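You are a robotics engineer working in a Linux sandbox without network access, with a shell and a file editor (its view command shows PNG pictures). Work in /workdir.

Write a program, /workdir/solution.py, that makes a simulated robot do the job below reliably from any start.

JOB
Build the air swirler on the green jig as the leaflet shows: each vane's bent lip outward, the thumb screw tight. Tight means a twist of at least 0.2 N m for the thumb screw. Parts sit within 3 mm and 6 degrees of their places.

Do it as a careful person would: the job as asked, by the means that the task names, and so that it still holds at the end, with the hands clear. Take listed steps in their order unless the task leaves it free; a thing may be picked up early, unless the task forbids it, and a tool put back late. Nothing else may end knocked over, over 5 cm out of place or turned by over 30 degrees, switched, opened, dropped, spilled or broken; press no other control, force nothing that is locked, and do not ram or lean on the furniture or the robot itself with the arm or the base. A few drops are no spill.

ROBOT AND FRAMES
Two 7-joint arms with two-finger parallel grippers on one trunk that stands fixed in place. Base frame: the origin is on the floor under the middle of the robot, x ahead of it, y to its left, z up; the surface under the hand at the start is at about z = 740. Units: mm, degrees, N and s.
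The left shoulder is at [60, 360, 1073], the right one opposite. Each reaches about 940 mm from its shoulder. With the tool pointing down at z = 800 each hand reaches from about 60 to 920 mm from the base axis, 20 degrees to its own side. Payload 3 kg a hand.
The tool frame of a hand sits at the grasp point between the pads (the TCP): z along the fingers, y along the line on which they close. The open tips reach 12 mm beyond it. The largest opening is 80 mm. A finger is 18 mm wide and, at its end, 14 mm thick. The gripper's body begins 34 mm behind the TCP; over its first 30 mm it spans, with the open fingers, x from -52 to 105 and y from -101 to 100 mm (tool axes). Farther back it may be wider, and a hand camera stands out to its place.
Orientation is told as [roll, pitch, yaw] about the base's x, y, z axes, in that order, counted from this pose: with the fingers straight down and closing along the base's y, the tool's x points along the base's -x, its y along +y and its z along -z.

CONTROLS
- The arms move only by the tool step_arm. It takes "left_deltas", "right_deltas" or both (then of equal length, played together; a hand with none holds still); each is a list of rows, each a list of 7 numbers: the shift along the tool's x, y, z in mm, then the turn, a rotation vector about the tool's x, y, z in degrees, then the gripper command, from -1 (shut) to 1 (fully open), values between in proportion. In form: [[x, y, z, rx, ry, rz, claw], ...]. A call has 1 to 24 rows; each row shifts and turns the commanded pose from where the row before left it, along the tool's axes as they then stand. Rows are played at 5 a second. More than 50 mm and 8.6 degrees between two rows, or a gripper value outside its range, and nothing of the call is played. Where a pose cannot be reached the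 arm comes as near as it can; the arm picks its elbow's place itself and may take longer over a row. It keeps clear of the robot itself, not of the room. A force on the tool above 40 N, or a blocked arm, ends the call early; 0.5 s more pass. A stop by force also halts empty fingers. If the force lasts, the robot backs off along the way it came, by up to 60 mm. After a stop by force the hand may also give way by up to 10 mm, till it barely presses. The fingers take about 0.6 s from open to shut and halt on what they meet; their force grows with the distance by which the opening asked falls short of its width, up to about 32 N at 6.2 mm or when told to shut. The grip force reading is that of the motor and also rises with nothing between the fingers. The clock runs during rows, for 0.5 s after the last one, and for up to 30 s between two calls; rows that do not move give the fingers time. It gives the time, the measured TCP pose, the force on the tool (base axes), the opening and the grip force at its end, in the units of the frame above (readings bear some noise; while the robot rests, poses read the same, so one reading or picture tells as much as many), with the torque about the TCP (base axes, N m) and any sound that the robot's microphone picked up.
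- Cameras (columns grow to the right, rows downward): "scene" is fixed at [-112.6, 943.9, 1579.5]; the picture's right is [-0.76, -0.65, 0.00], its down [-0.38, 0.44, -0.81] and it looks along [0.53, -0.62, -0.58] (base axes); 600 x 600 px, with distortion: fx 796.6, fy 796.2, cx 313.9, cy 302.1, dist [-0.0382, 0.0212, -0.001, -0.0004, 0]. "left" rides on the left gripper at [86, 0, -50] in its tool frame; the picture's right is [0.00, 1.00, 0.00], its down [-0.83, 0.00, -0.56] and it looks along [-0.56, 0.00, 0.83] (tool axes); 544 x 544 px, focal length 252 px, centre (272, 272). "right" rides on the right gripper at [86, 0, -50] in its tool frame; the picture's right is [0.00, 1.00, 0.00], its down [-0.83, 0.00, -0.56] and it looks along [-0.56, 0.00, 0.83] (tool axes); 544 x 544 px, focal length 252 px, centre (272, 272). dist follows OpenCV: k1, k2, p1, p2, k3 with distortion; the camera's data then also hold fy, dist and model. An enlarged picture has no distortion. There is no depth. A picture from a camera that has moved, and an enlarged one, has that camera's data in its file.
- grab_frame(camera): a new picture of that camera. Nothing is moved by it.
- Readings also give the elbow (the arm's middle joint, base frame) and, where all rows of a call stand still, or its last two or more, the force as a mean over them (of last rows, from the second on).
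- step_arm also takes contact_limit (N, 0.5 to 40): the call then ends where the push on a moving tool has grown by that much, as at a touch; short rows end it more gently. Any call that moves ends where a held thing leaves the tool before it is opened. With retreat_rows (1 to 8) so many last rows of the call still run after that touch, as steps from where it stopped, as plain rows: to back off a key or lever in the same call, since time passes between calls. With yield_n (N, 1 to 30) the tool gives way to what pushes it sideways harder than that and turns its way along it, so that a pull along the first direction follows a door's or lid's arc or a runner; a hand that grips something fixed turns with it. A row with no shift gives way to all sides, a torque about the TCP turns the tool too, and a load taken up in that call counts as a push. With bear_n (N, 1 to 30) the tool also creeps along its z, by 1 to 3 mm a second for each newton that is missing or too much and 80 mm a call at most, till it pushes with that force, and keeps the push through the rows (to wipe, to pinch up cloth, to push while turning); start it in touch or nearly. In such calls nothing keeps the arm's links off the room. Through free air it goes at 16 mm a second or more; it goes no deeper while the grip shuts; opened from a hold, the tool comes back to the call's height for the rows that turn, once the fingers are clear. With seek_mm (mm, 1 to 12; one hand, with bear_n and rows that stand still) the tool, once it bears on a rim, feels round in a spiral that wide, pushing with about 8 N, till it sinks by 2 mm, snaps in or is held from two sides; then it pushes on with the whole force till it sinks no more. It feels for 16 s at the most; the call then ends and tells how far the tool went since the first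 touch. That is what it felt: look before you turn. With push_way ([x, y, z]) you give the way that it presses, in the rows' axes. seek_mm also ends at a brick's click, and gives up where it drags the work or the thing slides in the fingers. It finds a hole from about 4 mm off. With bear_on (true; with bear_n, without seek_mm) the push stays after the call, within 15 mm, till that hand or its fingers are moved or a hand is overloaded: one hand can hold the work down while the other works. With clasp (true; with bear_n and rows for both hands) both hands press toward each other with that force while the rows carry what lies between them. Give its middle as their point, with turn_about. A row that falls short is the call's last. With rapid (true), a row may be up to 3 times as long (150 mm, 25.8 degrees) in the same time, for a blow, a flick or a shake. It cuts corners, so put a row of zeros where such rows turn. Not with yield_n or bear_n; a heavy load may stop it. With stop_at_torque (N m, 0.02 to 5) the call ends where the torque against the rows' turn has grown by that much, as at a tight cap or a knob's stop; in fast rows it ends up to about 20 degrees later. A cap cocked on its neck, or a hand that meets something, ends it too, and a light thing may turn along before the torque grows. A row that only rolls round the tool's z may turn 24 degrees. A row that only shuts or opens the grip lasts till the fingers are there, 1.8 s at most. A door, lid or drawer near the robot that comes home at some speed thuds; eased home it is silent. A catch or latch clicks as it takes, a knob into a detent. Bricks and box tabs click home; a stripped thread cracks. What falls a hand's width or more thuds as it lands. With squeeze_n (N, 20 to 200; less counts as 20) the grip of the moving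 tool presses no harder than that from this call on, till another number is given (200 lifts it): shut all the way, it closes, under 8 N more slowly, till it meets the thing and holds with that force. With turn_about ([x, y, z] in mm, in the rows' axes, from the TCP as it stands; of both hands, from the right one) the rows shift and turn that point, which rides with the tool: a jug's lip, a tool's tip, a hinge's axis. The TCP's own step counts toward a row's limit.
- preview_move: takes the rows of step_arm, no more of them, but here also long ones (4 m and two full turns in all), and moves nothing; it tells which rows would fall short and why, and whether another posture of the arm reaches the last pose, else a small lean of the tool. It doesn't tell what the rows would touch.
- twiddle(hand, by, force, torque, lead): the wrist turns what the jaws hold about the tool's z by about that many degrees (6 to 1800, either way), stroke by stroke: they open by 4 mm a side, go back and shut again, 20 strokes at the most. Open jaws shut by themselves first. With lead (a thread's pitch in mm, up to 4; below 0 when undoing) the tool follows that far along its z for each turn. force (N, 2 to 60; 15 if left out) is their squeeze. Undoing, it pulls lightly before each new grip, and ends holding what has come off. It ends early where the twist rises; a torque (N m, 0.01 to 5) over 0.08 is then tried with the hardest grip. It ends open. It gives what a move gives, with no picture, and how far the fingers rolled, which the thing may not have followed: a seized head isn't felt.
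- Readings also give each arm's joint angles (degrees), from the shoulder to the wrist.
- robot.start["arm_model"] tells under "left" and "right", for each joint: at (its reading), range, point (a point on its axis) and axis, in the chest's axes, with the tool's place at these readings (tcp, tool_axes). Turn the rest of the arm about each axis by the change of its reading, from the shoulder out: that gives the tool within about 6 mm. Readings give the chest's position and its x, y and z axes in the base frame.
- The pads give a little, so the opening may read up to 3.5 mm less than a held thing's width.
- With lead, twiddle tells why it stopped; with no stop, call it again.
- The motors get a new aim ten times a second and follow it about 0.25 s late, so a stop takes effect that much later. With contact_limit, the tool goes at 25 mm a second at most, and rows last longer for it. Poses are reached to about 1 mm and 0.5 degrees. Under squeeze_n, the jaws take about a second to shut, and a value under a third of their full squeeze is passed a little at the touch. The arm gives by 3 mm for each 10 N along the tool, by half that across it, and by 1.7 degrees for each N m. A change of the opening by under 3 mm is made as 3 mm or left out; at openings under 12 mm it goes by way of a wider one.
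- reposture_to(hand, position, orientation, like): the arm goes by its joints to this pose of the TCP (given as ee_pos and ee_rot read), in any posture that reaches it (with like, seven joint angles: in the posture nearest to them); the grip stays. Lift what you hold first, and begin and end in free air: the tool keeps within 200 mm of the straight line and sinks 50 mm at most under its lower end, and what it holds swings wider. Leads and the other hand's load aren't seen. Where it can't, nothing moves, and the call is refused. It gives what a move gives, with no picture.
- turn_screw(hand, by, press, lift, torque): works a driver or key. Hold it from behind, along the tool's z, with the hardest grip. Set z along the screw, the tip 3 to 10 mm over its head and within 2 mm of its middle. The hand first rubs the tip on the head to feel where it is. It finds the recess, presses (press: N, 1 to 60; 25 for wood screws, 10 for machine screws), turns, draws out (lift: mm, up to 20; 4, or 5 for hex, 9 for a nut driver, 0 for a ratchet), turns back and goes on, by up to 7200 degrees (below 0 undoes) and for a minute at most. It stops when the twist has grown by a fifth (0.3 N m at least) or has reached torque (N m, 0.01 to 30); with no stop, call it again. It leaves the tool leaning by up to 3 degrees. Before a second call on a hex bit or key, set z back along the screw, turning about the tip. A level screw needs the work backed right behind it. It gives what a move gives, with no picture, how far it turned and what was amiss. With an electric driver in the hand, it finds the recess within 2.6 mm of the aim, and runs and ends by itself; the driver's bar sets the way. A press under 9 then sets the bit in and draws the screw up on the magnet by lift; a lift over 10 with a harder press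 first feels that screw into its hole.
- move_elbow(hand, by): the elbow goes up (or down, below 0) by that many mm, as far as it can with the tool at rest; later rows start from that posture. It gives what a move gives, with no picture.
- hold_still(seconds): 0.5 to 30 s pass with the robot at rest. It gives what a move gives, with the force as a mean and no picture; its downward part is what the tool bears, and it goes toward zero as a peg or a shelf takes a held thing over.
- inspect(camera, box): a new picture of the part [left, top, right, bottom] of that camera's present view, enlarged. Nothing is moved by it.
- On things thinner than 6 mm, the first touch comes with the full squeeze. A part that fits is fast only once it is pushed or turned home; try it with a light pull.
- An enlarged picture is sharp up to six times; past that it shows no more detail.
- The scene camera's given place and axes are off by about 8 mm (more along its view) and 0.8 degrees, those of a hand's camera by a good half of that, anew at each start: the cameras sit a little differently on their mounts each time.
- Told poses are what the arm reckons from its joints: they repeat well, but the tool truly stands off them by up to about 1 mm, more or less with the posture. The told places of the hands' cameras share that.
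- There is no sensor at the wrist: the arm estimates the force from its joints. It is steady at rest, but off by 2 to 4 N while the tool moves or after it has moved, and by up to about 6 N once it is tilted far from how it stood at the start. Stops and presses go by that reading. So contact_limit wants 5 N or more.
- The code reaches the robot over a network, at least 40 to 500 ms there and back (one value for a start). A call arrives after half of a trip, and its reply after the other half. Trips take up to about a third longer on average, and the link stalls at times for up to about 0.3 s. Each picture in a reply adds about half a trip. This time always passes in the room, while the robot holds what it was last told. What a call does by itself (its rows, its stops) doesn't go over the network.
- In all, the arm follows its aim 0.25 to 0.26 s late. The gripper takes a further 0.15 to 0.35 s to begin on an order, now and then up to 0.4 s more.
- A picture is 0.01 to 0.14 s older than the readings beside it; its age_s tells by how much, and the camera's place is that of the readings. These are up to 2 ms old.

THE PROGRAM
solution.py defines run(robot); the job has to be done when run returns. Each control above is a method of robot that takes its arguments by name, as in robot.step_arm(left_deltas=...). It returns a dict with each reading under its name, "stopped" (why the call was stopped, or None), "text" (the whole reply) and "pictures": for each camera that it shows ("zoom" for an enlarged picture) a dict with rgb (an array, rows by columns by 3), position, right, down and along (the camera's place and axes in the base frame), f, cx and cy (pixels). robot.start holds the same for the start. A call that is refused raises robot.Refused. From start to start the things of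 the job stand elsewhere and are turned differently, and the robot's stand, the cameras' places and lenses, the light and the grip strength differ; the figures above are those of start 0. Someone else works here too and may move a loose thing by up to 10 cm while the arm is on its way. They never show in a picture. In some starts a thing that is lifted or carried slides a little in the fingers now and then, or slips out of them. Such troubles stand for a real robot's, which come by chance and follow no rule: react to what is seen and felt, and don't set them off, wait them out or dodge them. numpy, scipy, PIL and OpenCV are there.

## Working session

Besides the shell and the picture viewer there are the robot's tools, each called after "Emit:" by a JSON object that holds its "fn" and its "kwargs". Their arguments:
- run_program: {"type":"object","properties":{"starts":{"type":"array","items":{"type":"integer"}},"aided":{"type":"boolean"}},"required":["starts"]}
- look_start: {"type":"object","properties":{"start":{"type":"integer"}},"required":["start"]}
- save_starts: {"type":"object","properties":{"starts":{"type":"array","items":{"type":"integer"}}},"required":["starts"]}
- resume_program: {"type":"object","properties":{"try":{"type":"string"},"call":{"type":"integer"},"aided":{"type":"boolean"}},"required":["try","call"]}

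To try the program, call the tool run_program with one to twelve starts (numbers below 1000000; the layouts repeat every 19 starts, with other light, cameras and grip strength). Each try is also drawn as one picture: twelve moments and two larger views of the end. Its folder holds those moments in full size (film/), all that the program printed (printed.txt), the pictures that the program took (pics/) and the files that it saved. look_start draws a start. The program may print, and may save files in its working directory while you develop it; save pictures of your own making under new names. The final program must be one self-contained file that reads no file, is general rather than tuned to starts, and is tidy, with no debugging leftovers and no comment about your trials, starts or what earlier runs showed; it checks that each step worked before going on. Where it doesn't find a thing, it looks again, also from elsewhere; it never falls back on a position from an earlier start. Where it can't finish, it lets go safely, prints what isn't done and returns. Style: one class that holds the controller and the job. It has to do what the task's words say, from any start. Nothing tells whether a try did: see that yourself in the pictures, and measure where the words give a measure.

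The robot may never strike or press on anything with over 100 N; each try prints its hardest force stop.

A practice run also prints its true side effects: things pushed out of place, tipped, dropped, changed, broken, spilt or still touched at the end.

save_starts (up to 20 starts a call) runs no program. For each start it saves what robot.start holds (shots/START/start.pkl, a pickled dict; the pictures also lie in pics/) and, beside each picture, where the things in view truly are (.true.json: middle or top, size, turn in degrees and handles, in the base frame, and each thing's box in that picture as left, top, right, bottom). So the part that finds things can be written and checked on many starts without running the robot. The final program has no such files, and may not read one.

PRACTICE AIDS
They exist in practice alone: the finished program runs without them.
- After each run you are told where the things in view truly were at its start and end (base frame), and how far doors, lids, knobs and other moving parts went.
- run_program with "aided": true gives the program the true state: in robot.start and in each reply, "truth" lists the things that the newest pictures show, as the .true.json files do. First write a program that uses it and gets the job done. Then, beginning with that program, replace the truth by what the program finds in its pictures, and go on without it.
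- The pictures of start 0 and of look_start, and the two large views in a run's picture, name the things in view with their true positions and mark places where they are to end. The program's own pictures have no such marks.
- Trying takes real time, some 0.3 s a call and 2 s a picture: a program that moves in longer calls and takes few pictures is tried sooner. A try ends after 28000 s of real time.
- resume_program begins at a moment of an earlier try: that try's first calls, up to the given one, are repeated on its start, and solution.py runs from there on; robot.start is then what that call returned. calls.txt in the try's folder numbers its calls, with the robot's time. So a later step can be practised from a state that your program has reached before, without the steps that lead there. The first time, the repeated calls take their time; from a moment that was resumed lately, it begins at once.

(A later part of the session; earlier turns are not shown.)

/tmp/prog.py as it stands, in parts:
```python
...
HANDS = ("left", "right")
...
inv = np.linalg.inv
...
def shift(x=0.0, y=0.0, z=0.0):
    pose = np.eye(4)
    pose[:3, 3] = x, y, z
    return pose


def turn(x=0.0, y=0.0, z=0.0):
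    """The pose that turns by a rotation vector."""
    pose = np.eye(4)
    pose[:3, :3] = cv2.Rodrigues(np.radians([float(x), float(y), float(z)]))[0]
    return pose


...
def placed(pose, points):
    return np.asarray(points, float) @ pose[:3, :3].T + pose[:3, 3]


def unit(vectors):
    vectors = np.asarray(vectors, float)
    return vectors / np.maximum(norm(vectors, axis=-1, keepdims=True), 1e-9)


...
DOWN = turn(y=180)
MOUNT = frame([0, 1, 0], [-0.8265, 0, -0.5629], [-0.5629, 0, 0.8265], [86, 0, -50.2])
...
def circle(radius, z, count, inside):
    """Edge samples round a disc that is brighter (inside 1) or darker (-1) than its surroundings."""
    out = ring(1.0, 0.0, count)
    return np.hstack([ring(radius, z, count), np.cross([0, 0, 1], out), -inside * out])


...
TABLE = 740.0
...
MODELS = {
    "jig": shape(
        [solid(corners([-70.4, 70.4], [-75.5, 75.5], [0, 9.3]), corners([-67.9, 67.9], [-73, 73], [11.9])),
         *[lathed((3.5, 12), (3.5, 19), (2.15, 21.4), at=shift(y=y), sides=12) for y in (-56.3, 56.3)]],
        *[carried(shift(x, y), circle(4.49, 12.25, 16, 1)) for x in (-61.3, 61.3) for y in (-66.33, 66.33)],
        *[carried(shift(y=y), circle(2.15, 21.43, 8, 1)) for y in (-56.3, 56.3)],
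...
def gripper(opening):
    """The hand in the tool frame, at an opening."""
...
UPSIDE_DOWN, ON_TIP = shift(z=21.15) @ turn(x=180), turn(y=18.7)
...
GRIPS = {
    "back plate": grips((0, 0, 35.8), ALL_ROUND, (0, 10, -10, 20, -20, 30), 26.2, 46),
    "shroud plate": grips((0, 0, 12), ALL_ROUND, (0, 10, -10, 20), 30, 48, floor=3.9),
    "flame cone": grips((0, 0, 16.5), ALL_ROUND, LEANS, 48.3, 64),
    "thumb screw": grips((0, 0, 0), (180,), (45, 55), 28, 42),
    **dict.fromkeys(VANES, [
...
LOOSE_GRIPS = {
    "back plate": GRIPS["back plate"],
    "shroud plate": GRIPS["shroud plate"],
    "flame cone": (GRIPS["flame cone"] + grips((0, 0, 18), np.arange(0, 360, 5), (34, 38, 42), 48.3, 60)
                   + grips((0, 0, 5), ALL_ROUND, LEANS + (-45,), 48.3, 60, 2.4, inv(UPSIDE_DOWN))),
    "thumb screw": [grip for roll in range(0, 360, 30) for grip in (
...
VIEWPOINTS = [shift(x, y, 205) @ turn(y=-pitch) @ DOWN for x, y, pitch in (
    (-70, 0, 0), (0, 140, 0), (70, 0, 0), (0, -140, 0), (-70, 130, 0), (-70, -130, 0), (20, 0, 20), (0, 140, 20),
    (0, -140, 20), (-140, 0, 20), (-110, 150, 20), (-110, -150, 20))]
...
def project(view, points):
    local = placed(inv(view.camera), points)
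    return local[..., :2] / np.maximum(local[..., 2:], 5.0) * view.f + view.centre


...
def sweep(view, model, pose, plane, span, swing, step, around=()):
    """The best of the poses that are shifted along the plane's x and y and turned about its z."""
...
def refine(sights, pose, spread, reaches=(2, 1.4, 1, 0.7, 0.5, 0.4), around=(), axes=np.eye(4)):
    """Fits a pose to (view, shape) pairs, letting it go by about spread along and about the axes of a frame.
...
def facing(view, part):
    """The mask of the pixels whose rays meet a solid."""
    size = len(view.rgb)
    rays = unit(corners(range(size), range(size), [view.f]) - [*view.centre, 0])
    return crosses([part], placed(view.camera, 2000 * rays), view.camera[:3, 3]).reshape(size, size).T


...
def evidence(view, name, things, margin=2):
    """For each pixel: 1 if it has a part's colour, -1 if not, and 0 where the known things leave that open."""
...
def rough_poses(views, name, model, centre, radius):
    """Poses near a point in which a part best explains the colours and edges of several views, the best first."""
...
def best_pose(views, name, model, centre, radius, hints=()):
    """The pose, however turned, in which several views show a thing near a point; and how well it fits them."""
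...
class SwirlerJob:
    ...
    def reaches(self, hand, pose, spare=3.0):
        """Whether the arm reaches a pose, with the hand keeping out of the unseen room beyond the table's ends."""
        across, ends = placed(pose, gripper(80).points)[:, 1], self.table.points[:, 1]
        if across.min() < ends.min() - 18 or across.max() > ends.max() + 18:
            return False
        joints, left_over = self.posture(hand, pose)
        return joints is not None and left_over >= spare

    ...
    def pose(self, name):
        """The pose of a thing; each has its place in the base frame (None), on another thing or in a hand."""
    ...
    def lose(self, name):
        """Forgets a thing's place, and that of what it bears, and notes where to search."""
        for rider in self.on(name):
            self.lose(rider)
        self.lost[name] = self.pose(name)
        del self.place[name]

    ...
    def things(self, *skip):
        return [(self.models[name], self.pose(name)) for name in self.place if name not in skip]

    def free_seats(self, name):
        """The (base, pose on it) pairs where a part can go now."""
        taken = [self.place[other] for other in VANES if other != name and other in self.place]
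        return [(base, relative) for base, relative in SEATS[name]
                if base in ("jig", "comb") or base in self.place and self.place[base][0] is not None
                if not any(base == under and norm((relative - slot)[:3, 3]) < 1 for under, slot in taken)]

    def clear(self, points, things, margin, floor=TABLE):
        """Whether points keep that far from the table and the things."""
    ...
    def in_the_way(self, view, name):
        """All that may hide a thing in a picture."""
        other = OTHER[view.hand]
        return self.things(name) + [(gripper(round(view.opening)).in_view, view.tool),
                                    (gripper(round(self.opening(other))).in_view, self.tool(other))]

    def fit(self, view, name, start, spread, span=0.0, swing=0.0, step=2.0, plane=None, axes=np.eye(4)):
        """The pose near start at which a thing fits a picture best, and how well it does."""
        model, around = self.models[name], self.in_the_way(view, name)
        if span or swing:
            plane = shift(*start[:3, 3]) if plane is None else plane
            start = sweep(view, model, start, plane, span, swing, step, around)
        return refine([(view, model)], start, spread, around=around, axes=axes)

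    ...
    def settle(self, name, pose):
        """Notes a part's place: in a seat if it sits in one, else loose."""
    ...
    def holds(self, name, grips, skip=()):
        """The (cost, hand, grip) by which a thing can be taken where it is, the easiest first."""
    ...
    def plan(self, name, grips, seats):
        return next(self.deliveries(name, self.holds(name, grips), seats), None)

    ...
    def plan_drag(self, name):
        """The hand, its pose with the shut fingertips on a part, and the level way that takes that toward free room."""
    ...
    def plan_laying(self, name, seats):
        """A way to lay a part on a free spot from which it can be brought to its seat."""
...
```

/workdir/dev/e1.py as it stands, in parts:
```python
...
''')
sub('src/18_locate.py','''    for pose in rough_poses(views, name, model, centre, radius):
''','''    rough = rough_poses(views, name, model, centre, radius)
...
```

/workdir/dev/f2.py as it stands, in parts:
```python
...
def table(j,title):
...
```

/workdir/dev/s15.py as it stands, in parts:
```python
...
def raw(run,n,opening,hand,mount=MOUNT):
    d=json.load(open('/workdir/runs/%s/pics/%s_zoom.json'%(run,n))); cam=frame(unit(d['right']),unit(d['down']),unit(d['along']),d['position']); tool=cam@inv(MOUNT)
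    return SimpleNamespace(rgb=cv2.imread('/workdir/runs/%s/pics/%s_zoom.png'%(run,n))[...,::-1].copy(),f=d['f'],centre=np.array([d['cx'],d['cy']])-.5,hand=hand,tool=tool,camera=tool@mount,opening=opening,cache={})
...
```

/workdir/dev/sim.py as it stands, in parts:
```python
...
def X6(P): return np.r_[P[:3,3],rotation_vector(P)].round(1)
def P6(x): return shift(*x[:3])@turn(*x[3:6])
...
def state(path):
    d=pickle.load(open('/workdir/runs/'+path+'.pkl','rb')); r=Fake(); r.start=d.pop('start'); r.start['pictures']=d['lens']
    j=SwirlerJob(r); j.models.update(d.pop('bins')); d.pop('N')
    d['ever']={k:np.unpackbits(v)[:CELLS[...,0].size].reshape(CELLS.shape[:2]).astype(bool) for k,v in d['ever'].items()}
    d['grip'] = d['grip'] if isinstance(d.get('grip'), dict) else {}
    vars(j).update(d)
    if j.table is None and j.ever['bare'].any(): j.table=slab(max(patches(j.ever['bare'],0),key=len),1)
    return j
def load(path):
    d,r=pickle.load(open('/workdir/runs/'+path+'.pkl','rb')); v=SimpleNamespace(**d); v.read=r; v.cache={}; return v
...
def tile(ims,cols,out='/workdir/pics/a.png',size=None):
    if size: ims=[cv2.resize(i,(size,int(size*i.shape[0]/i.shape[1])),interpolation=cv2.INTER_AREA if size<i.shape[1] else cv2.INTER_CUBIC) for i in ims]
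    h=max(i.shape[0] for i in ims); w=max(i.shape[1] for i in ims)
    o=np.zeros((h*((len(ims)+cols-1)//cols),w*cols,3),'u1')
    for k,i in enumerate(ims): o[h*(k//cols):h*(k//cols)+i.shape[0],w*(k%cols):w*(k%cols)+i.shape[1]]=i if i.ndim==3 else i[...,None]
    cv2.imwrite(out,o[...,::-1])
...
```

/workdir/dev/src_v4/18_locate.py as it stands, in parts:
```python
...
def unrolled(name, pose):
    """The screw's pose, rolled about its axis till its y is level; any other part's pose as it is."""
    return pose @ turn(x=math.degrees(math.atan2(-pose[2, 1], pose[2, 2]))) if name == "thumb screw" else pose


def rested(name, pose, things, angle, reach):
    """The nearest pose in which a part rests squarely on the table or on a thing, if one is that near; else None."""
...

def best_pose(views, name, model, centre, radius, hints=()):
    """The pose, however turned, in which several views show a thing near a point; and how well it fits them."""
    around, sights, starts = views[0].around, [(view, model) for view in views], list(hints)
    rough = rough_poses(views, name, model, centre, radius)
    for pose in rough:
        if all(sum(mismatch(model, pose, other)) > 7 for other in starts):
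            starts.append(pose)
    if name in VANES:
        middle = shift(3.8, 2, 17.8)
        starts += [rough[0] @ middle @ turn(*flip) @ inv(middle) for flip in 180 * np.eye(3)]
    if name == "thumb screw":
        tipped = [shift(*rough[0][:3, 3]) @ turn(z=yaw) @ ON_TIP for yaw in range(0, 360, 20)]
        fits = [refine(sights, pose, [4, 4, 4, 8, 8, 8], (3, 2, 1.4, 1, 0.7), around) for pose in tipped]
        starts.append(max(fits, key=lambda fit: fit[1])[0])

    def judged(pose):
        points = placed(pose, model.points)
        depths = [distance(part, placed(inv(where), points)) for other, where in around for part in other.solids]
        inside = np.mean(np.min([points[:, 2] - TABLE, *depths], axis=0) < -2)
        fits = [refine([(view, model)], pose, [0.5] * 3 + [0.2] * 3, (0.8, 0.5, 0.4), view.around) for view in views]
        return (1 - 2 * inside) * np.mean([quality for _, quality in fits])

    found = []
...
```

```bash
cd /workdir; sed -n 300,320p runs/045_start175/log.txt | cut -c1-200; cd dev; cat > s22.py <<'EOF'
from sim import *
j=state('045_start175/s273'); name='thumb screw'; model=MODELS[name]
print('table',j.table.points.min(0),j.table.points.max(0))
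for k in j.place:
    if k.startswith('bin'): print(k,j.models[k].points.min(0),j.models[k].points.max(0))
R='/workdir/runs/044_start175/pics/'
def pic(n,hand='right'):
    d=json.load(open(R+'%d_zoom.json'%n)); im=cv2.imread(R+'%d_zoom.png'%n)[...,::-1].copy()
    C=np.eye(4); C[:3,0],C[:3,1],C[:3,2],C[:3,3]=d['right'],d['down'],d['along'],d['position']
    u,_,vt=np.linalg.svd(C[:3,:3]); C[:3,:3]=u@vt
    tool=C@inv(MOUNT)
    v=SimpleNamespace(rgb=im,f=d['f'],centre=np.array([d['cx'],d['cy']])-.5,hand=hand,tool=tool,camera=tool@j.mount[hand],opening=80,cache={})
    v.around=j.in_the_way(v,name); v.on_table=facing(v,j.table); return v
last=j.pose(name); j.lose(name)
V=[pic(n) for n in (317,319,321,324)]
if __name__=='__main__':
    below=np.r_[placed(last,model.middle)[:2],TABLE+20]
    R_=rough_poses(V,name,model,below,126); print([placed(p,model.middle).round() for p in R_[:3]])
    P,q=best_pose(V,name,model,below,126,[last]); print(X6(P),q)
    ims=[]
    for v in V:
        e=evidence(v,name,v.around)*v.on_table; ims.append(np.dstack([((e+1)*127).astype('u1')]*3))
    tile(ims+[v.rgb for v in V],4,size=300)
EOF
python3 s22.py
```

```text
  519 c297   shut right 26.6
  520 c298 > seat right thumb screw flame cone <0 0 36 h-90 l90>
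  526 c300   fit v61 flame cone q0.89 d 0.2 0.5 0.3 0.1 -0.1 -0.0 <801 70 813 h-15 l0>
  526 c300 > lower right <800 67 852 h-105 l45> 14.5 [25.9 -0.  30.6]
  529 c301   offset [0.54 0.37 1.42]
  530 c302   offset [0.64 0.37 0.22]
  532 c303   offset [-0.46 -0.43  0.52]
  533 c304   offset [-0.46 -0.43  0.52]
  534 c305   offset [0.24 0.67 0.02]
  535 c306   offset [0.24 0.67 0.02]
  539 c307   eased [799.7  66.5 852. ] F [-1.91  1.72  2.7 ] open 26.6
  539 c307   offset [-0.65 -0.67  0.12]
  539 c307   offset [-0.65 -0.67  0.12]
  539 c307 < lower True cpu 0.0
  543 c311   fit v62 flame cone q0.73 d -0.6 2.6 -0.2 0.1 0.6 -0.0 <801 73 813 h-15 l1>
  543 c311   fit v62 thumb screw q0.95 d -0.7 -0.3 3.1 0.0 0.8 0.4 <801 70 850 h89 l89>
  543 c311 > lose thumb screw
  543 c311 < bring True cpu 2.0
  543 c311 > locate thumb screw
  560 c321   best v63 thumb screw q0.48 [800.8  69.6 834.7] 800.3 69.8 850.2 22.8 85.8 -23.7
  578 c329   best v67 thumb screw q0.51 [800.4  69.7 834.5] 800.4 69.6 850.0 23.5 87.9 -23.3
table [ 440.0340271  -541.23968506  740.        ] [1035.11340332  677.47784424  741.        ]
bin 14 [ 713.24615479 -704.26147461  740.        ] [ 887.06158447 -513.27697754  865.        ]
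bin 15 [ 969.18847656 -496.08102417  740.        ] [1032.43713379 -311.2562561   865.        ]
bin 16 [969.31030273 454.16036987 740.        ] [1034.34521484  642.27453613  865.        ]
[array([959., -74., 762.]), array([959., -74., 762.]), array([958., -73., 760.])]
[969.4 -67.  753.7   0.   -0.   55.4] 0.287411030508098
```

View /workdir/pics/a.png

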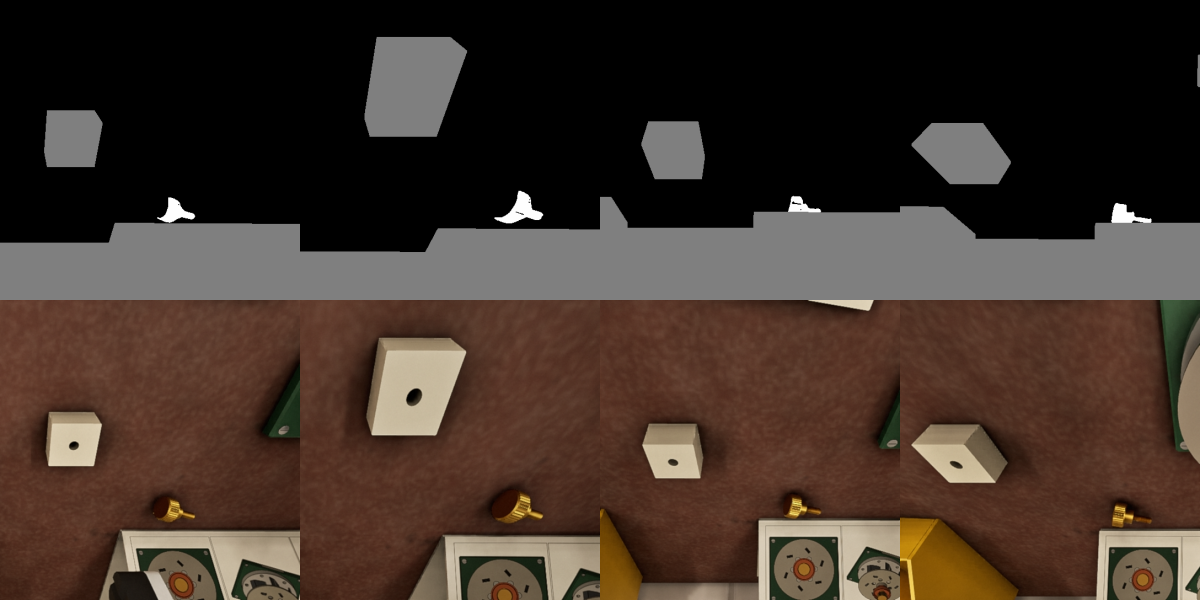

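```bash
cd /workdir; python3 - <<'EOF'
p='src/18_locate.py'; s=open(p).read()
s=s.replace('''        tipped = [shift(*rough[0][:3, 3]) @ turn(z=yaw) @ ON_TIP for yaw in range(0, 360, 20)]
        fits = [refine(sights, pose, [4, 4, 4, 8, 8, 8], (3, 2, 1.4, 1, 0.7), around) for pose in tipped]
        starts.append(max(fits, key=lambda fit: fit[1])[0])
''','''        starts += lying_screws(views, rough[0])
''')
s=s.replace('''def best_pose(views''','''def lying_screws(views, rough):
    """The best of the poses near a rough one in which the screw lies on its side or on its tip, turned any way.

    Its polished head mirrors the table, so its colour alone doesn't tell how it lies.
    """
    name, around = "thumb screw", views[0].around
    model, level = MODELS[name], unrolled(name, rested(name, rough, around, 200, 200))
    poses = [shift(*rough[:3, 3]) @ turn(z=yaw) @ ON_TIP for yaw in range(0, 360, 20)]
    poses += [sweep(view, model, rest, shift(*placed(rest, model.middle)), 21, 180, 3, view.around)
              for view in views for rest in (level, shift(z=1.5) @ level @ ON_TIP)]
    fits = [refine([(view, model) for view in views], pose, [4, 4, 4, 8, 8, 8], (3, 2, 1.4, 1, 0.7), around)
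            for pose in poses]
    return [pose for pose, _ in sorted(fits, key=lambda fit: -fit[1])[:2]]


def best_pose(views''')
open(p,'w').write(s)
EOF
cd dev; cat > s23.py <<'EOF'
from s22 import *
below=np.r_[placed(last,model.middle)[:2],TABLE+20]
for ns in ((317,319,321,324),(326,328,330,332)):
    try: V=[pic(n) for n in ns]
    except Exception as e: V=[pic(n) for n in ns[:3]]
    t=time.time(); P,q=best_pose(V,name,model,below,126,[last]); print(X6(P),placed(P,model.middle).round(1),q,time.time()-t)
del j.lost[name]; j.settle(name,P); seats=j.free_seats(name)
print(len(list(j.holds(name,LOOSE_GRIPS[name]))), j.plan(name,GRIPS[name],seats), j.plan_laying(name,seats) is not None, j.plan_drag(name))
c=placed(P,model.middle); stands=[shift(*c[:2],TABLE)@p for p in VIEWPOINTS]
for h in HANDS: print(h,[int(j.reaches(h,p,8) and j.clear(placed(p,gripper(80).points),j.things(),15)) for p in stands])
EOF
OMP_NUM_THREADS=1 python3 s23.py; python3 -c "
import cv2
a=[cv2.imread('/workdir/runs/045_start175/v%03d.jpg'%n) for n in (61,62,67)]
cv2.imwrite('/workdir/pics/a.png',cv2.hconcat(a))"
```

```text
table [ 440.0340271  -541.23968506  740.        ] [1035.11340332  677.47784424  741.        ]
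bin 14 [ 713.24615479 -704.26147461  740.        ] [ 887.06158447 -513.27697754  865.        ]
bin 15 [ 969.18847656 -496.08102417  740.        ] [1032.43713379 -311.2562561   865.        ]
bin 16 [969.31030273 454.16036987 740.        ] [1034.34521484  642.27453613  865.        ]
[959.7 -80.8 756.4   0.1  -0.1  72.8] [964.3 -66.  756.4] 0.6699583953310315 10.35588788986206
[960.9 -80.2 753.8   0.   -0.   72.6] [965.5 -65.4 753.8] 0.6592041421685472 9.619604110717773
0 None False None
left [0, 0, 0, 0, 0, 0, 0, 0, 0, 0, 1, 0]
right [0, 0, 0, 0, 0, 0, 0, 0, 0, 1, 0, 1]
```

View /workdir/pics/a.png

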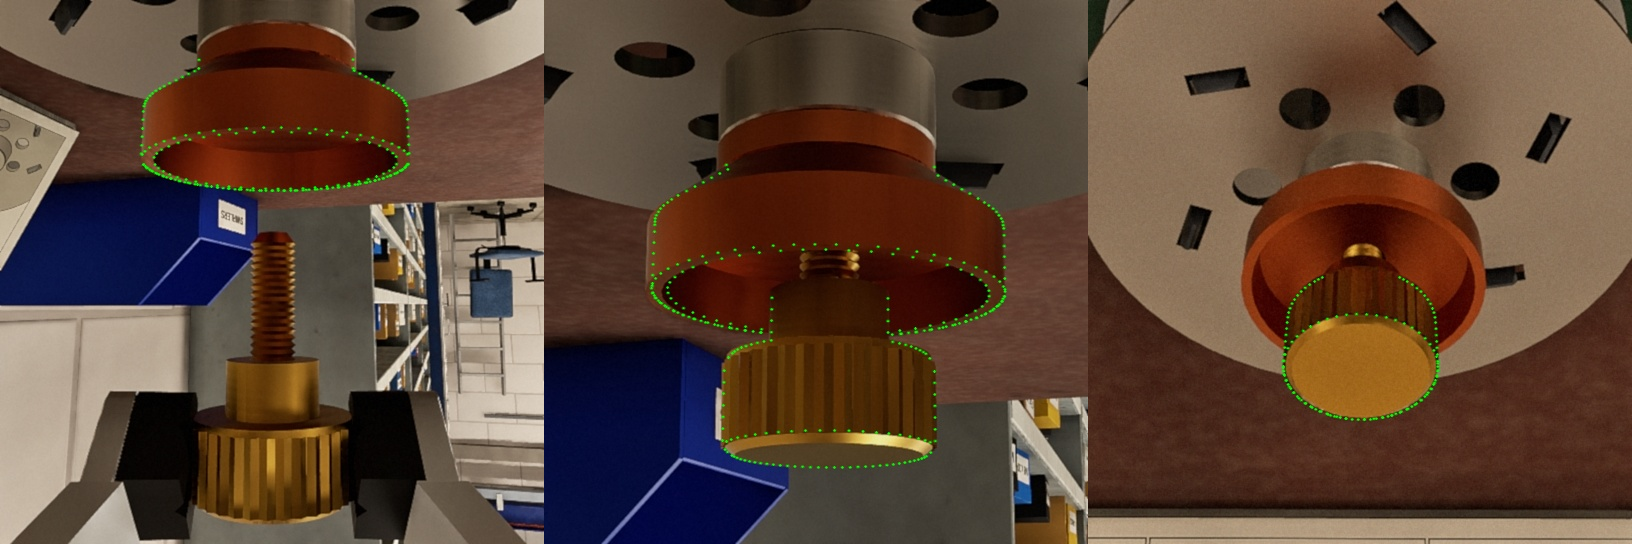

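```bash
cd /workdir; cat src/20_motion.py | sed -n 1,153p
```

```text
class SwirlerJob:
    """The controller of both arms and the job that they do."""

    def __init__(self, robot):
        self.robot = robot
        self.reading = dict(robot.start)
        self.claw = {hand: 1.0 for hand in HANDS}
        self.aim = {hand: self.tool(hand) for hand in HANDS}
        self.arm = {hand: self.read_arm_model(hand) for hand in HANDS}
        self.lens = robot.start["pictures"]
        self.mount = {hand: MOUNT for hand in HANDS}
        self.models = {**MODELS, **{name: MODELS["vane"] for name in VANES}}
        self.place = {}
        self.ever = {kind: np.zeros(CELLS.shape[:2], bool) for kind in ("bare", "blue", "yellow")}
        self.table = None
        self.grip = {}
        self.lost = {}
        self.misses = collections.Counter()
        self.checked = set()

    # ---------------------------------------------------------------- kinematics

    def read_arm_model(self, hand):
        model = self.robot.start["arm_model"][hand]
        chest = frame(*self.robot.start["chest axes"], self.robot.start["chest position"])
        return SimpleNamespace(
            at=np.array(model["at"]), limits=np.array(model["range"]), points=placed(chest, model["point"]),
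            axes=unit(np.array(model["axis"]) @ chest[:3, :3].T),
            tool=chest @ frame(*unit(model["tool_axes"]), model["tcp"]),
            side=1.0 if hand == "left" else -1.0)

    def forward(self, hand, joints):
        """The tool's pose at these joint angles, and its Jacobian per degree."""
        arm = self.arm[hand]
        rot, offset = np.eye(3), np.zeros(3)
        axes, points = np.empty((7, 3)), np.empty((7, 3))
        for i, angle in enumerate(np.radians(joints - arm.at)):
            axes[i], points[i] = rot @ arm.axes[i], rot @ arm.points[i] + offset
            rot = rot @ cv2.Rodrigues(arm.axes[i] * angle)[0]
            offset = points[i] - rot @ arm.points[i]
        pose = frame(*rot.T, offset) @ arm.tool
        return pose, np.vstack([np.radians(np.cross(axes, pose[:3, 3] - points).T), axes.T])

    def rough_posture(self, hand, pose):
        """A first guess at the joint angles for a pose, and at the mm of reach left over."""
        arm = self.arm[hand]
        wrist = placed(pose, [0, 0, -WRIST_TO_TOOL]) - arm.points[0]
        azimuth = math.degrees(math.atan2(wrist[1], wrist[0]))
        middle = arm.limits[6].mean()
        roll = middle + wrapped(arm.side * (tilt_and_yaw(pose)[1] - azimuth) - middle)
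        return (np.array([-arm.side * azimuth, 35, 0, 90, 0, 55, roll]),
                UPPER_ARM + FOREARM - math.hypot(norm(wrist[:2]) - WRIST_OFFSET, wrist[2]))

    def strain(self, hand, pose):
        """How awkward a pose is for the arm; infinite if it is plainly out of reach."""
        joints, spare = self.rough_posture(hand, pose)
        if spare < -15 or lean(pose) > 62:
            return math.inf
        roll = joints[6] - self.arm[hand].limits[6].mean()
        return 0.3 * max(0.0, 35 - spare) + (roll / 55) ** 2 + 0.25 * lean(pose)

    def posture(self, hand, pose):
        """The elbow-up joint angles for a pose and the mm of reach left over; no angles if it is out of reach."""
        arm = self.arm[hand]
        joints, spare = self.rough_posture(hand, pose)
        if spare < -25:
            return None, spare
        free, upright = [0, 1, 3, 4, 5, 6], joints.copy()
        for _ in range(25):
            now, jacobian = self.forward(hand, joints)
            error = np.r_[pose[:3, 3] - now[:3, 3], np.degrees(cv2.Rodrigues(pose[:3, :3] @ now[:3, :3].T)[0][:, 0])]
            if norm(error) < 0.3:
                break
            step = np.linalg.lstsq(jacobian[:, free], error, rcond=1e-4)[0]
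            joints[free] += step * min(1.0, 25 / np.abs(step).max())
            joints[3] = max(joints[3], 28.0)
        else:
            return None, min(spare, -1.0)
        bend = math.radians(joints[3] - STRAIGHT_ELBOW)
        spare = UPPER_ARM + FOREARM - math.hypot(UPPER_ARM + FOREARM * math.cos(bend), FOREARM * math.sin(bend))
        inside = np.all(([joints, upright] > arm.limits[:, 0] + 6) & ([joints, upright] < arm.limits[:, 1] - 6))
        return (joints if inside and joints[5] > 10 and abs(joints[4]) < 100 else None), spare

    def reaches(self, hand, pose, spare=3.0):
        """Whether the arm reaches a pose, with the hand keeping out of the unseen room beyond the table's ends."""
        across, ends = placed(pose, gripper(80).points)[:, 1], self.table.points[:, 1]
        if across.min() < ends.min() - 18 or across.max() > ends.max() + 18:
            return False
        joints, left_over = self.posture(hand, pose)
        return joints is not None and left_over >= spare

    # ---------------------------------------------------------------- controls

    def call(self, control, **arguments):
        reply = getattr(self.robot, control)(**arguments)
        if "time_s" in reply:
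            self.reading = reply
        return reply

    def tool(self, hand):
        pose = shift(*self.reading[hand + "_ee_pos"])
        pose[:3, :3] = Rotation.from_euler("xyz", self.reading[hand + "_ee_rot"], degrees=True).as_matrix()
        return pose @ DOWN

    def opening(self, hand):
        return self.reading[hand + "_opening"]

    def force(self, hand):
        return np.array(self.reading.get(hand + "_mean force", self.reading[hand + "_ft_force"]))

    def path(self, hand, start, goal, stride, swing):
        """Poses along the straight line, with the wrist rolling the way that its joint range allows."""
        (first_tilt, first_yaw), (last_tilt, last_yaw) = tilt_and_yaw(start), tilt_and_yaw(goal)
        first, last = self.rough_posture(hand, start)[0], self.rough_posture(hand, goal)[0]
        roll = wrapped(last_yaw - first_yaw)
        if abs(roll) > 15:
            wrist = self.reading[hand + "_joint angles"][6]
            wrist += wrapped(first[6] - wrist)
            roll += 360 * round((self.arm[hand].side * (last[6] - wrist - last[0] + first[0]) - roll) / 360)
        way = goal[:3, 3] - start[:3, 3]
        tilt = norm(last_tilt - first_tilt)
        swept = math.hypot(tilt, roll) if lean(start) + lean(goal) < 10 else tilt + abs(roll)
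        count = max(1, math.ceil(max(norm(way) / stride, swept / swing)))
        return [shift(*start[:3, 3] + way * share) @ turn(*first_tilt + (last_tilt - first_tilt) * share)
                @ turn(z=first_yaw + roll * share) @ DOWN for share in np.arange(1, count + 1) / count]

    def play(self, hand, poses, **options):
        """Plays the poses as rows; False if the call was stopped or fell short."""
        rows, last = [], self.aim[hand]
        for pose in poses:
            step = inv(last) @ pose
            rows.append([*map(float, step[:3, 3]), *map(float, rotation_vector(step)), self.claw[hand]])
            last = pose
        for i in range(0, len(rows), 24):
            reply = self.call("step_arm", **{hand + "_deltas": rows[i:i + 24]}, **options)
            if reply["stopped"] or "out of reach" in reply["text"]:
                self.aim[hand] = self.tool(hand)
                return False
        self.aim[hand] = last
        return True

    def move(self, hand, *goals, stride=45.0, swing=8.0, rest=2, **options):
        poses, start = [], self.aim[hand]
        for goal in goals:
            poses += self.path(hand, start, goal, stride, swing)
            start = goal
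        return self.play(hand, poses + [start] * rest, **options)

    def set_opening(self, hand, opening, rest=1, **options):
        self.claw[hand] = float(np.clip(opening / 40 - 1, -1, 1))
        return self.play(hand, [self.aim[hand]] * (1 + rest), **options)
```

```bash
cd /workdir/dev; cat > s24.py <<'EOF'
from sim import *
j=state('045_start175/s273'); name='thumb screw'; model=MODELS[name]
j.settle(name,P6([960.9,-80.2,753.8,0,0,72.6])); things=j.things(name)
print('leaflet',X6(j.pose('leaflet')), 'shoulder',j.arm['right'].points[0])
c=np.array([960.9,-80.2,754])
for tilt in (-70,-60,-52,-45,-38,-30,30,38,45,52,60,70):
    row=''
    for spin in range(0,360,15):
        P=shift(*c)@turn(z=spin)@DOWN@turn(y=tilt)
        r=j.reaches('right',P); ok=j.clear(placed(P,gripper(40).points),things,1.2); okt=j.clear(placed(P,gripper(40).points),[],1.2)
        row+=' '+('#' if r and ok else 'l' if r and okt else 't' if r else '.')
    print('%4d'%tilt,row)
# farthest reach by lean, outward
s=j.arm['right'].points[0]; u=unit((c-s)*[1,1,0]); az=math.degrees(math.atan2(u[1],u[0]))
for tilt in (0,15,30,38,45,52,60,70,80):
    o=[]
    for spin,t in ((az,tilt),(az,-tilt),(az+180,tilt),(az+180,-tilt)):
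        best=max([d for d in range(780,1100,5) if j.reaches('right',shift(*(s*[1,1,0]+u*d+[0,0,754]))@turn(z=spin)@DOWN@turn(y=t))],default=0)
        P=shift(z=754)@DOWN@turn(y=t); o.append((best,round(placed(P,gripper(40).points)[:,2].min()-740)))
    print(tilt,o)
EOF
OMP_NUM_THREADS=1 python3 s24.py
```

```text
leaflet [1006.3   89.5  740.     0.     0.    -0.3] shoulder [  60.028 -359.812 1073.   ]
 -70  . . . . . . . . . . . . . . . . . . . . . . . .
 -60  . . . . . . . . . . . . . . . . . . . . . . . .
 -52  . . . . . . . . . . . . . . . . . . . . . . . .
 -45  . . . . . . . . . . . . . . . . . . . . . . . .
 -38  . . . . . . . . . . . . . . . . . . . . . . . .
 -30  . . . . . . . . . . . . . . . . . . . . . . . .
  30  . . . . . . . . . . . . . . . . . . . . . . . .
  38  . . . . . . . . . . . . . . . . . . . . . . . .
  45  . . . . . . . . . . . . . . . . . . . . . . . .
  52  . . . . . . . . . . . . . . . . . . . . . . . .
  60  . . . . . . . . . . . . . . . . . . . . . . . .
  70  . . . . . . . . . . . . . . . . . . . . . . . .
0 [(795, 2), (795, 2), (795, 2), (795, 2)]
15 [(0, 1), (840, 1), (840, 1), (0, 1)]
30 [(0, 0), (870, -7), (870, 0), (0, -7)]
38 [(0, 0), (880, -22), (880, 0), (0, -22)]
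45 [(0, 1), (0, -34), (0, 1), (0, -34)]
52 [(0, -2), (0, -46), (0, -2), (0, -46)]
60 [(0, -11), (0, -60), (0, -11), (0, -60)]
70 [(0, -22), (0, -79), (0, -22), (0, -79)]
80 [(0, -32), (0, -94), (0, -32), (0, -94)]
```

```bash
cd /workdir/dev; cat > s25.py <<'EOF'
from s22 import *
import os
ims=[]
for f in sorted([f for f in os.listdir(R) if f.endswith('zoom.png')],key=lambda f:int(f.split('_')[0])):
    n=int(f.split('_')[0])
    if n>316 or n<60: continue
    d=json.load(open(R+f.replace('png','json'))); C=np.eye(4); C[:3,0],C[:3,1],C[:3,2],C[:3,3]=d['right'],d['down'],d['along'],d['position']
    v=SimpleNamespace(f=d['f'],centre=np.array([d['cx'],d['cy']]),camera=C)
    px=project(v,np.array([[898,-122,754.],[960,-80,754]])); ins=np.all((px>0)&(px<544),axis=1)
    if ins.any():
        print(n,px.round(),ins); im=cv2.imread(R+f)[...,::-1].copy()
        for p,c in zip(px,((0,255,0),(0,255,255))): cv2.circle(im,tuple(np.round(p).astype(int).tolist()),25,c,2)
        cv2.putText(im,str(n),(5,30),0,1,(255,255,0),2); ims.append(im)
tile(ims[-6:],3,size=400)
EOF
python3 s25.py | tail -12; awk '$2>480 && $2<545' ../runs/044_start175/calls.txt | tr '\n' ';'; grep -n "^31[0-7] " ../runs/044_start175/calls.txt
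```

```text
227 [[ 50. 431.]
 [140. 453.]] [ True  True]
275 [[ 77. 376.]
 [163. 405.]] [ True  True]
284 [[-10. 495.]
 [112. 540.]] [False  True]
298 [[254. 404.]
 [359. 400.]] [ True  True]
306 [[256. 519.]
 [372. 514.]] [ True  True]
312 [[ 285.  335.]
 [-110. -121.]] [ True False]
273 483.4 s step_arm;274 485.5 s step_arm;275 485.6 s inspect;276 487.8 s step_arm;277 488.0 s inspect;278 490.6 s step_arm;279 490.8 s inspect;280 493.2 s step_arm;281 493.3 s inspect;282 502.6 s step_arm;283 502.8 s inspect;284 505.0 s step_arm;285 505.2 s inspect;286 507.8 s step_arm;287 507.9 s inspect;288 510.4 s step_arm;289 510.6 s inspect;290 519.4 s step_arm;291 519.5 s inspect;292 522.0 s step_arm;293 522.1 s inspect;294 524.2 s step_arm;295 524.3 s inspect;296 526.7 s step_arm;297 526.9 s inspect;298 535.2 s step_arm;299 535.3 s inspect;300 537.8 s step_arm;301 537.9 s inspect;302 544.1 s step_arm;303 544.2 s inspect;310:310 563.6 s step_arm
311:311 563.8 s inspect
312:312 566.2 s step_arm
313:313 566.4 s inspect
314:314 572.4 s step_arm
315:315 572.6 s inspect
316:316 575.0 s step_arm
317:317 575.1 s inspect
```

View /workdir/pics/a.png

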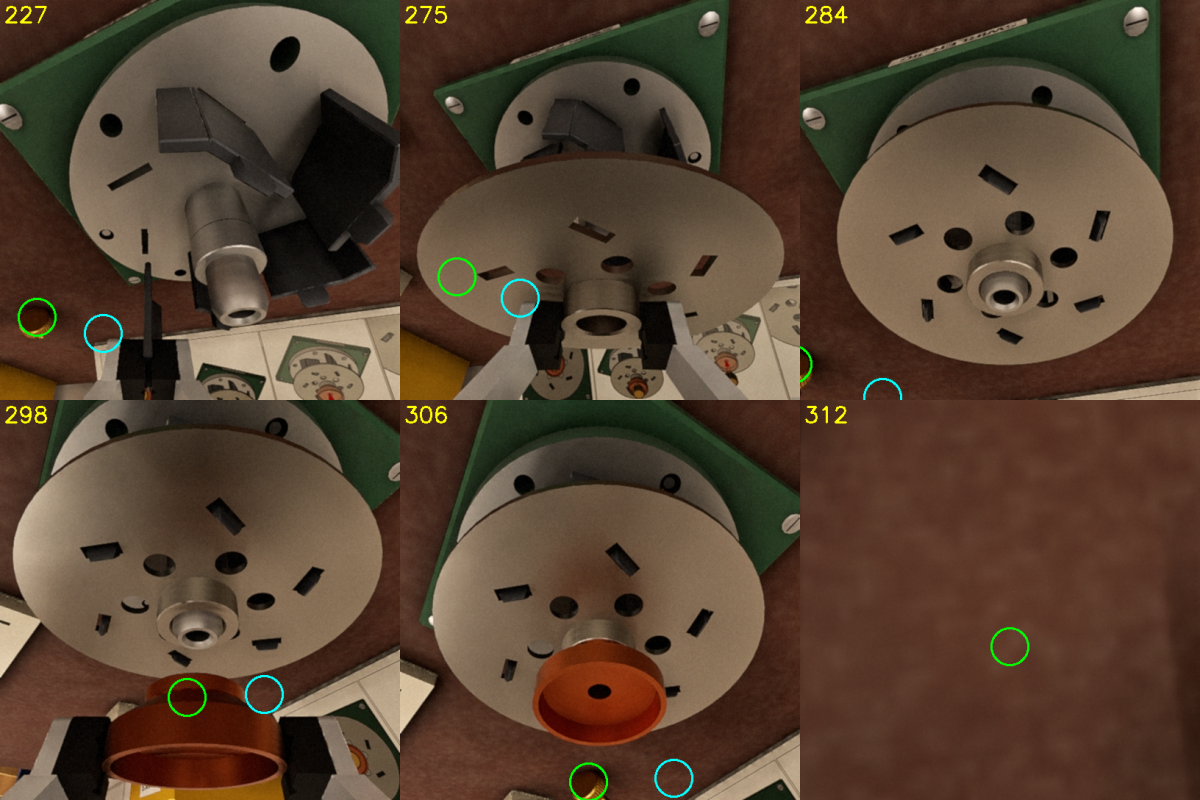

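```bash
cd /workdir/dev; cat > s26.py <<'EOF'
from sim import *
import os
def sheet(run,lo,hi,out,cols=6,size=230,step=1):
    R='/workdir/runs/%s/pics/'%run
    fs=sorted([f for f in os.listdir(R) if f.endswith('zoom.png')],key=lambda f:int(f.split('_')[0]))
    fs=fs[lo:hi][::step]; ims=[]
    for f in fs:
        im=cv2.imread(R+f)[...,::-1].copy(); cv2.putText(im,f.split('_')[0],(5,45),0,1.5,(255,255,0),3); ims.append(im)
    tile(ims,cols,out,size)
if __name__=='__main__':
    sheet(sys.argv[1],int(sys.argv[2]),int(sys.argv[3]) or None,'/workdir/pics/a.png',int(sys.argv[4]),int(sys.argv[5]))
EOF
ls ../runs/044_start168/pics/*zoom.png | wc -l;  python3 s26.py 044_start168 -63 0 9 170
```

```text
127
```

View /workdir/pics/a.png

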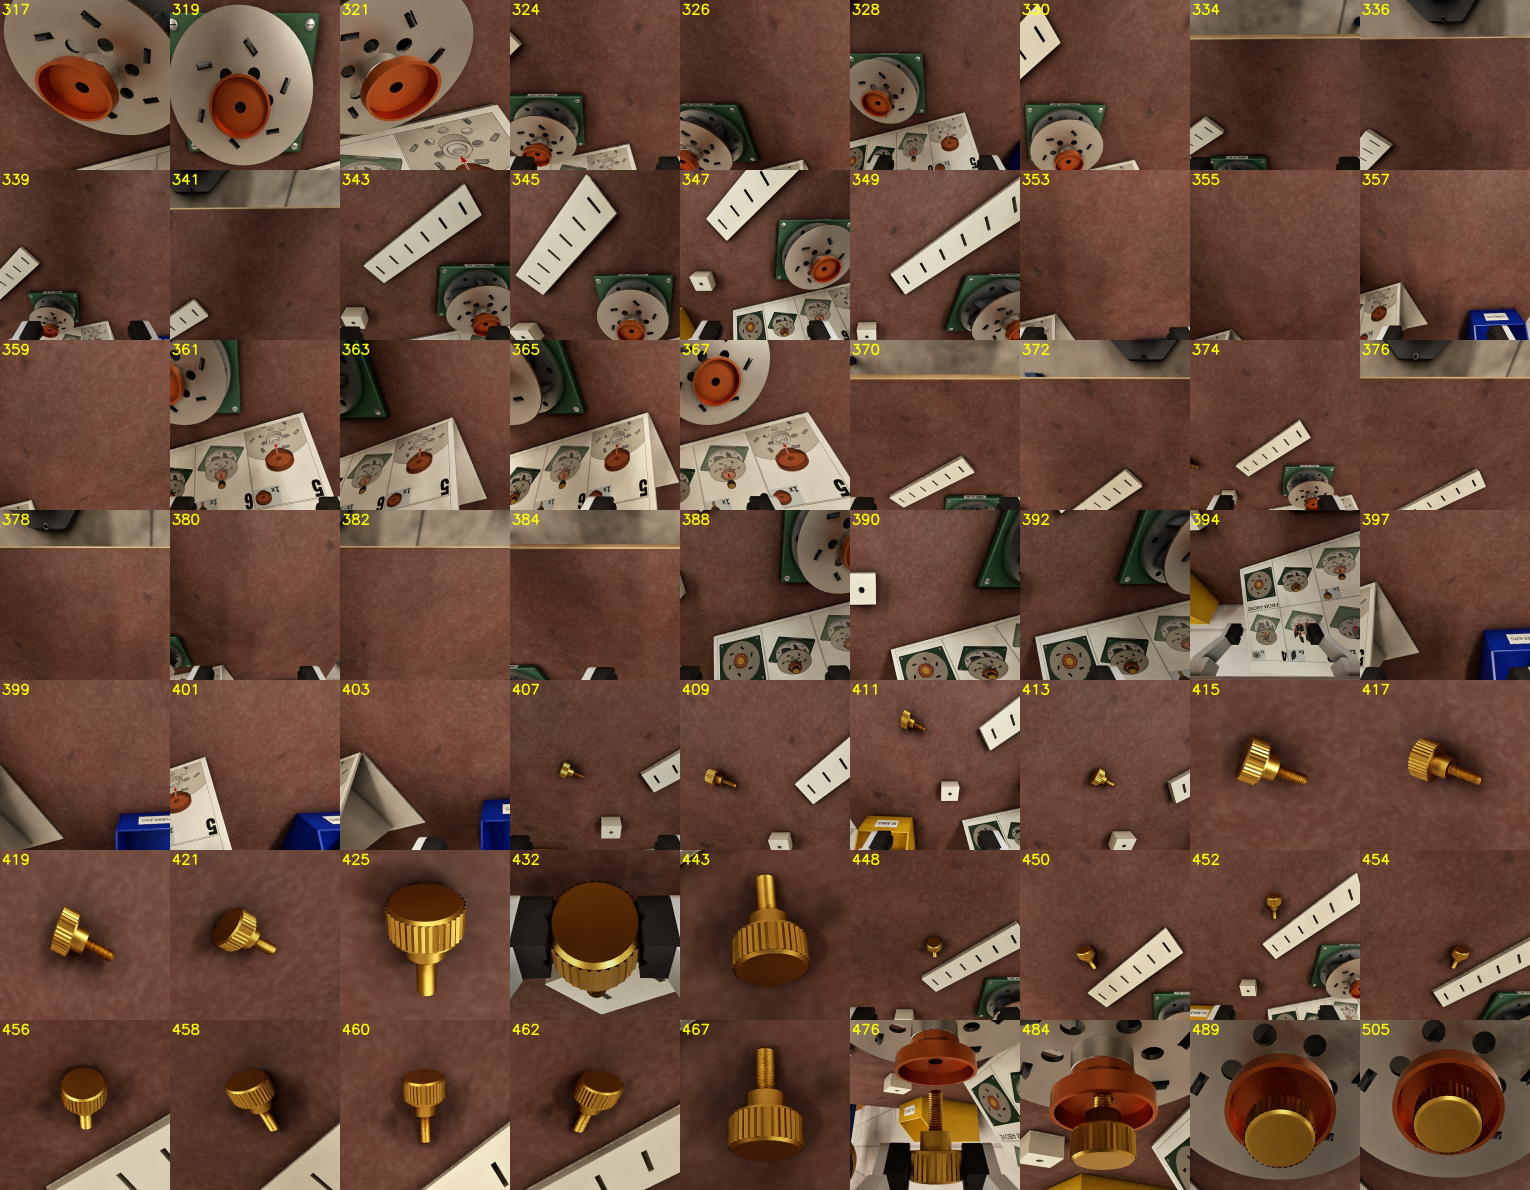

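```bash
cd /workdir/dev; sed -n 60,96p ../src/17_survey.py; python3 s26.py 044_start168 6 24 9 170; cp ../pics/a.png ../pics/b.png; python3 s26.py 044_start168 -78 -60 9 170; python3 -c "
import cv2
cv2.imwrite('/workdir/pics/a.png',cv2.vconcat([cv2.imread('/workdir/pics/b.png'),cv2.imread('/workdir/pics/a.png')]))"
```

```text
def slab(cells, height):
    """The smallest box on the table that holds cells."""
    rim = cv2.boxPoints(cv2.minAreaRect(cells[:, :2].astype("f4")))
    return solid([[*corner, z] for corner in rim for z in (TABLE, TABLE + height)])


def leaflet_guesses(mask):
    """The pose where a long straight edge has bare table before it and the pale sheet behind it."""
    offsets = CELL * corners(np.arange(-60, 61), np.arange(-110, 111), [0])
    yaws, scores = np.arange(-28, 29, 2), []
    for yaw in yaws:
        x, y, _ = placed(turn(z=-yaw), offsets).reshape(121, -1, 3).transpose(2, 0, 1)
        strip = (np.abs(x) < 14) & (np.abs(y) < 210)
        scores.append(share_in(mask["grey"], strip & (x > 0)) * share_in(mask["bare"], strip & (x < 0)))
    best = np.max(scores, axis=0)
    cell = np.unravel_index(best.argmax(), best.shape)
    pose = shift(*CELLS[cell][:2], TABLE) @ turn(z=yaws[np.argmax(scores, axis=0)[cell]])
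    return [pose] if best.max() > 0.6 else []


def guesses(name, mask):
    """Rough poses at which a thing may stand, from a colour map."""
    ground = mask["bare"] | mask["green"]
    if name == "leaflet":
        return leaflet_guesses(mask)
    if name == "jig":
        return blots(mask["green"], mask["bare"], 141, 151, np.arange(-90, 90, 10))
    if name == "comb":
        return blots(mask["grey"], ground, 217, 60, np.arange(0, 180, 7.5))
    if name == "block":
        return blots(mask["grey"], ground, 58)
    if name == "flame cone":
        return blots(mask["orange"], ground, 48, least=0.3)
    if name == "thumb screw":
        return [pose @ shift(z=13.7) for pose in blots(mask["yellow"], ground, 30, least=0.22)]
    return blots(mask["grey"], ground, 131, least=0.62)
```

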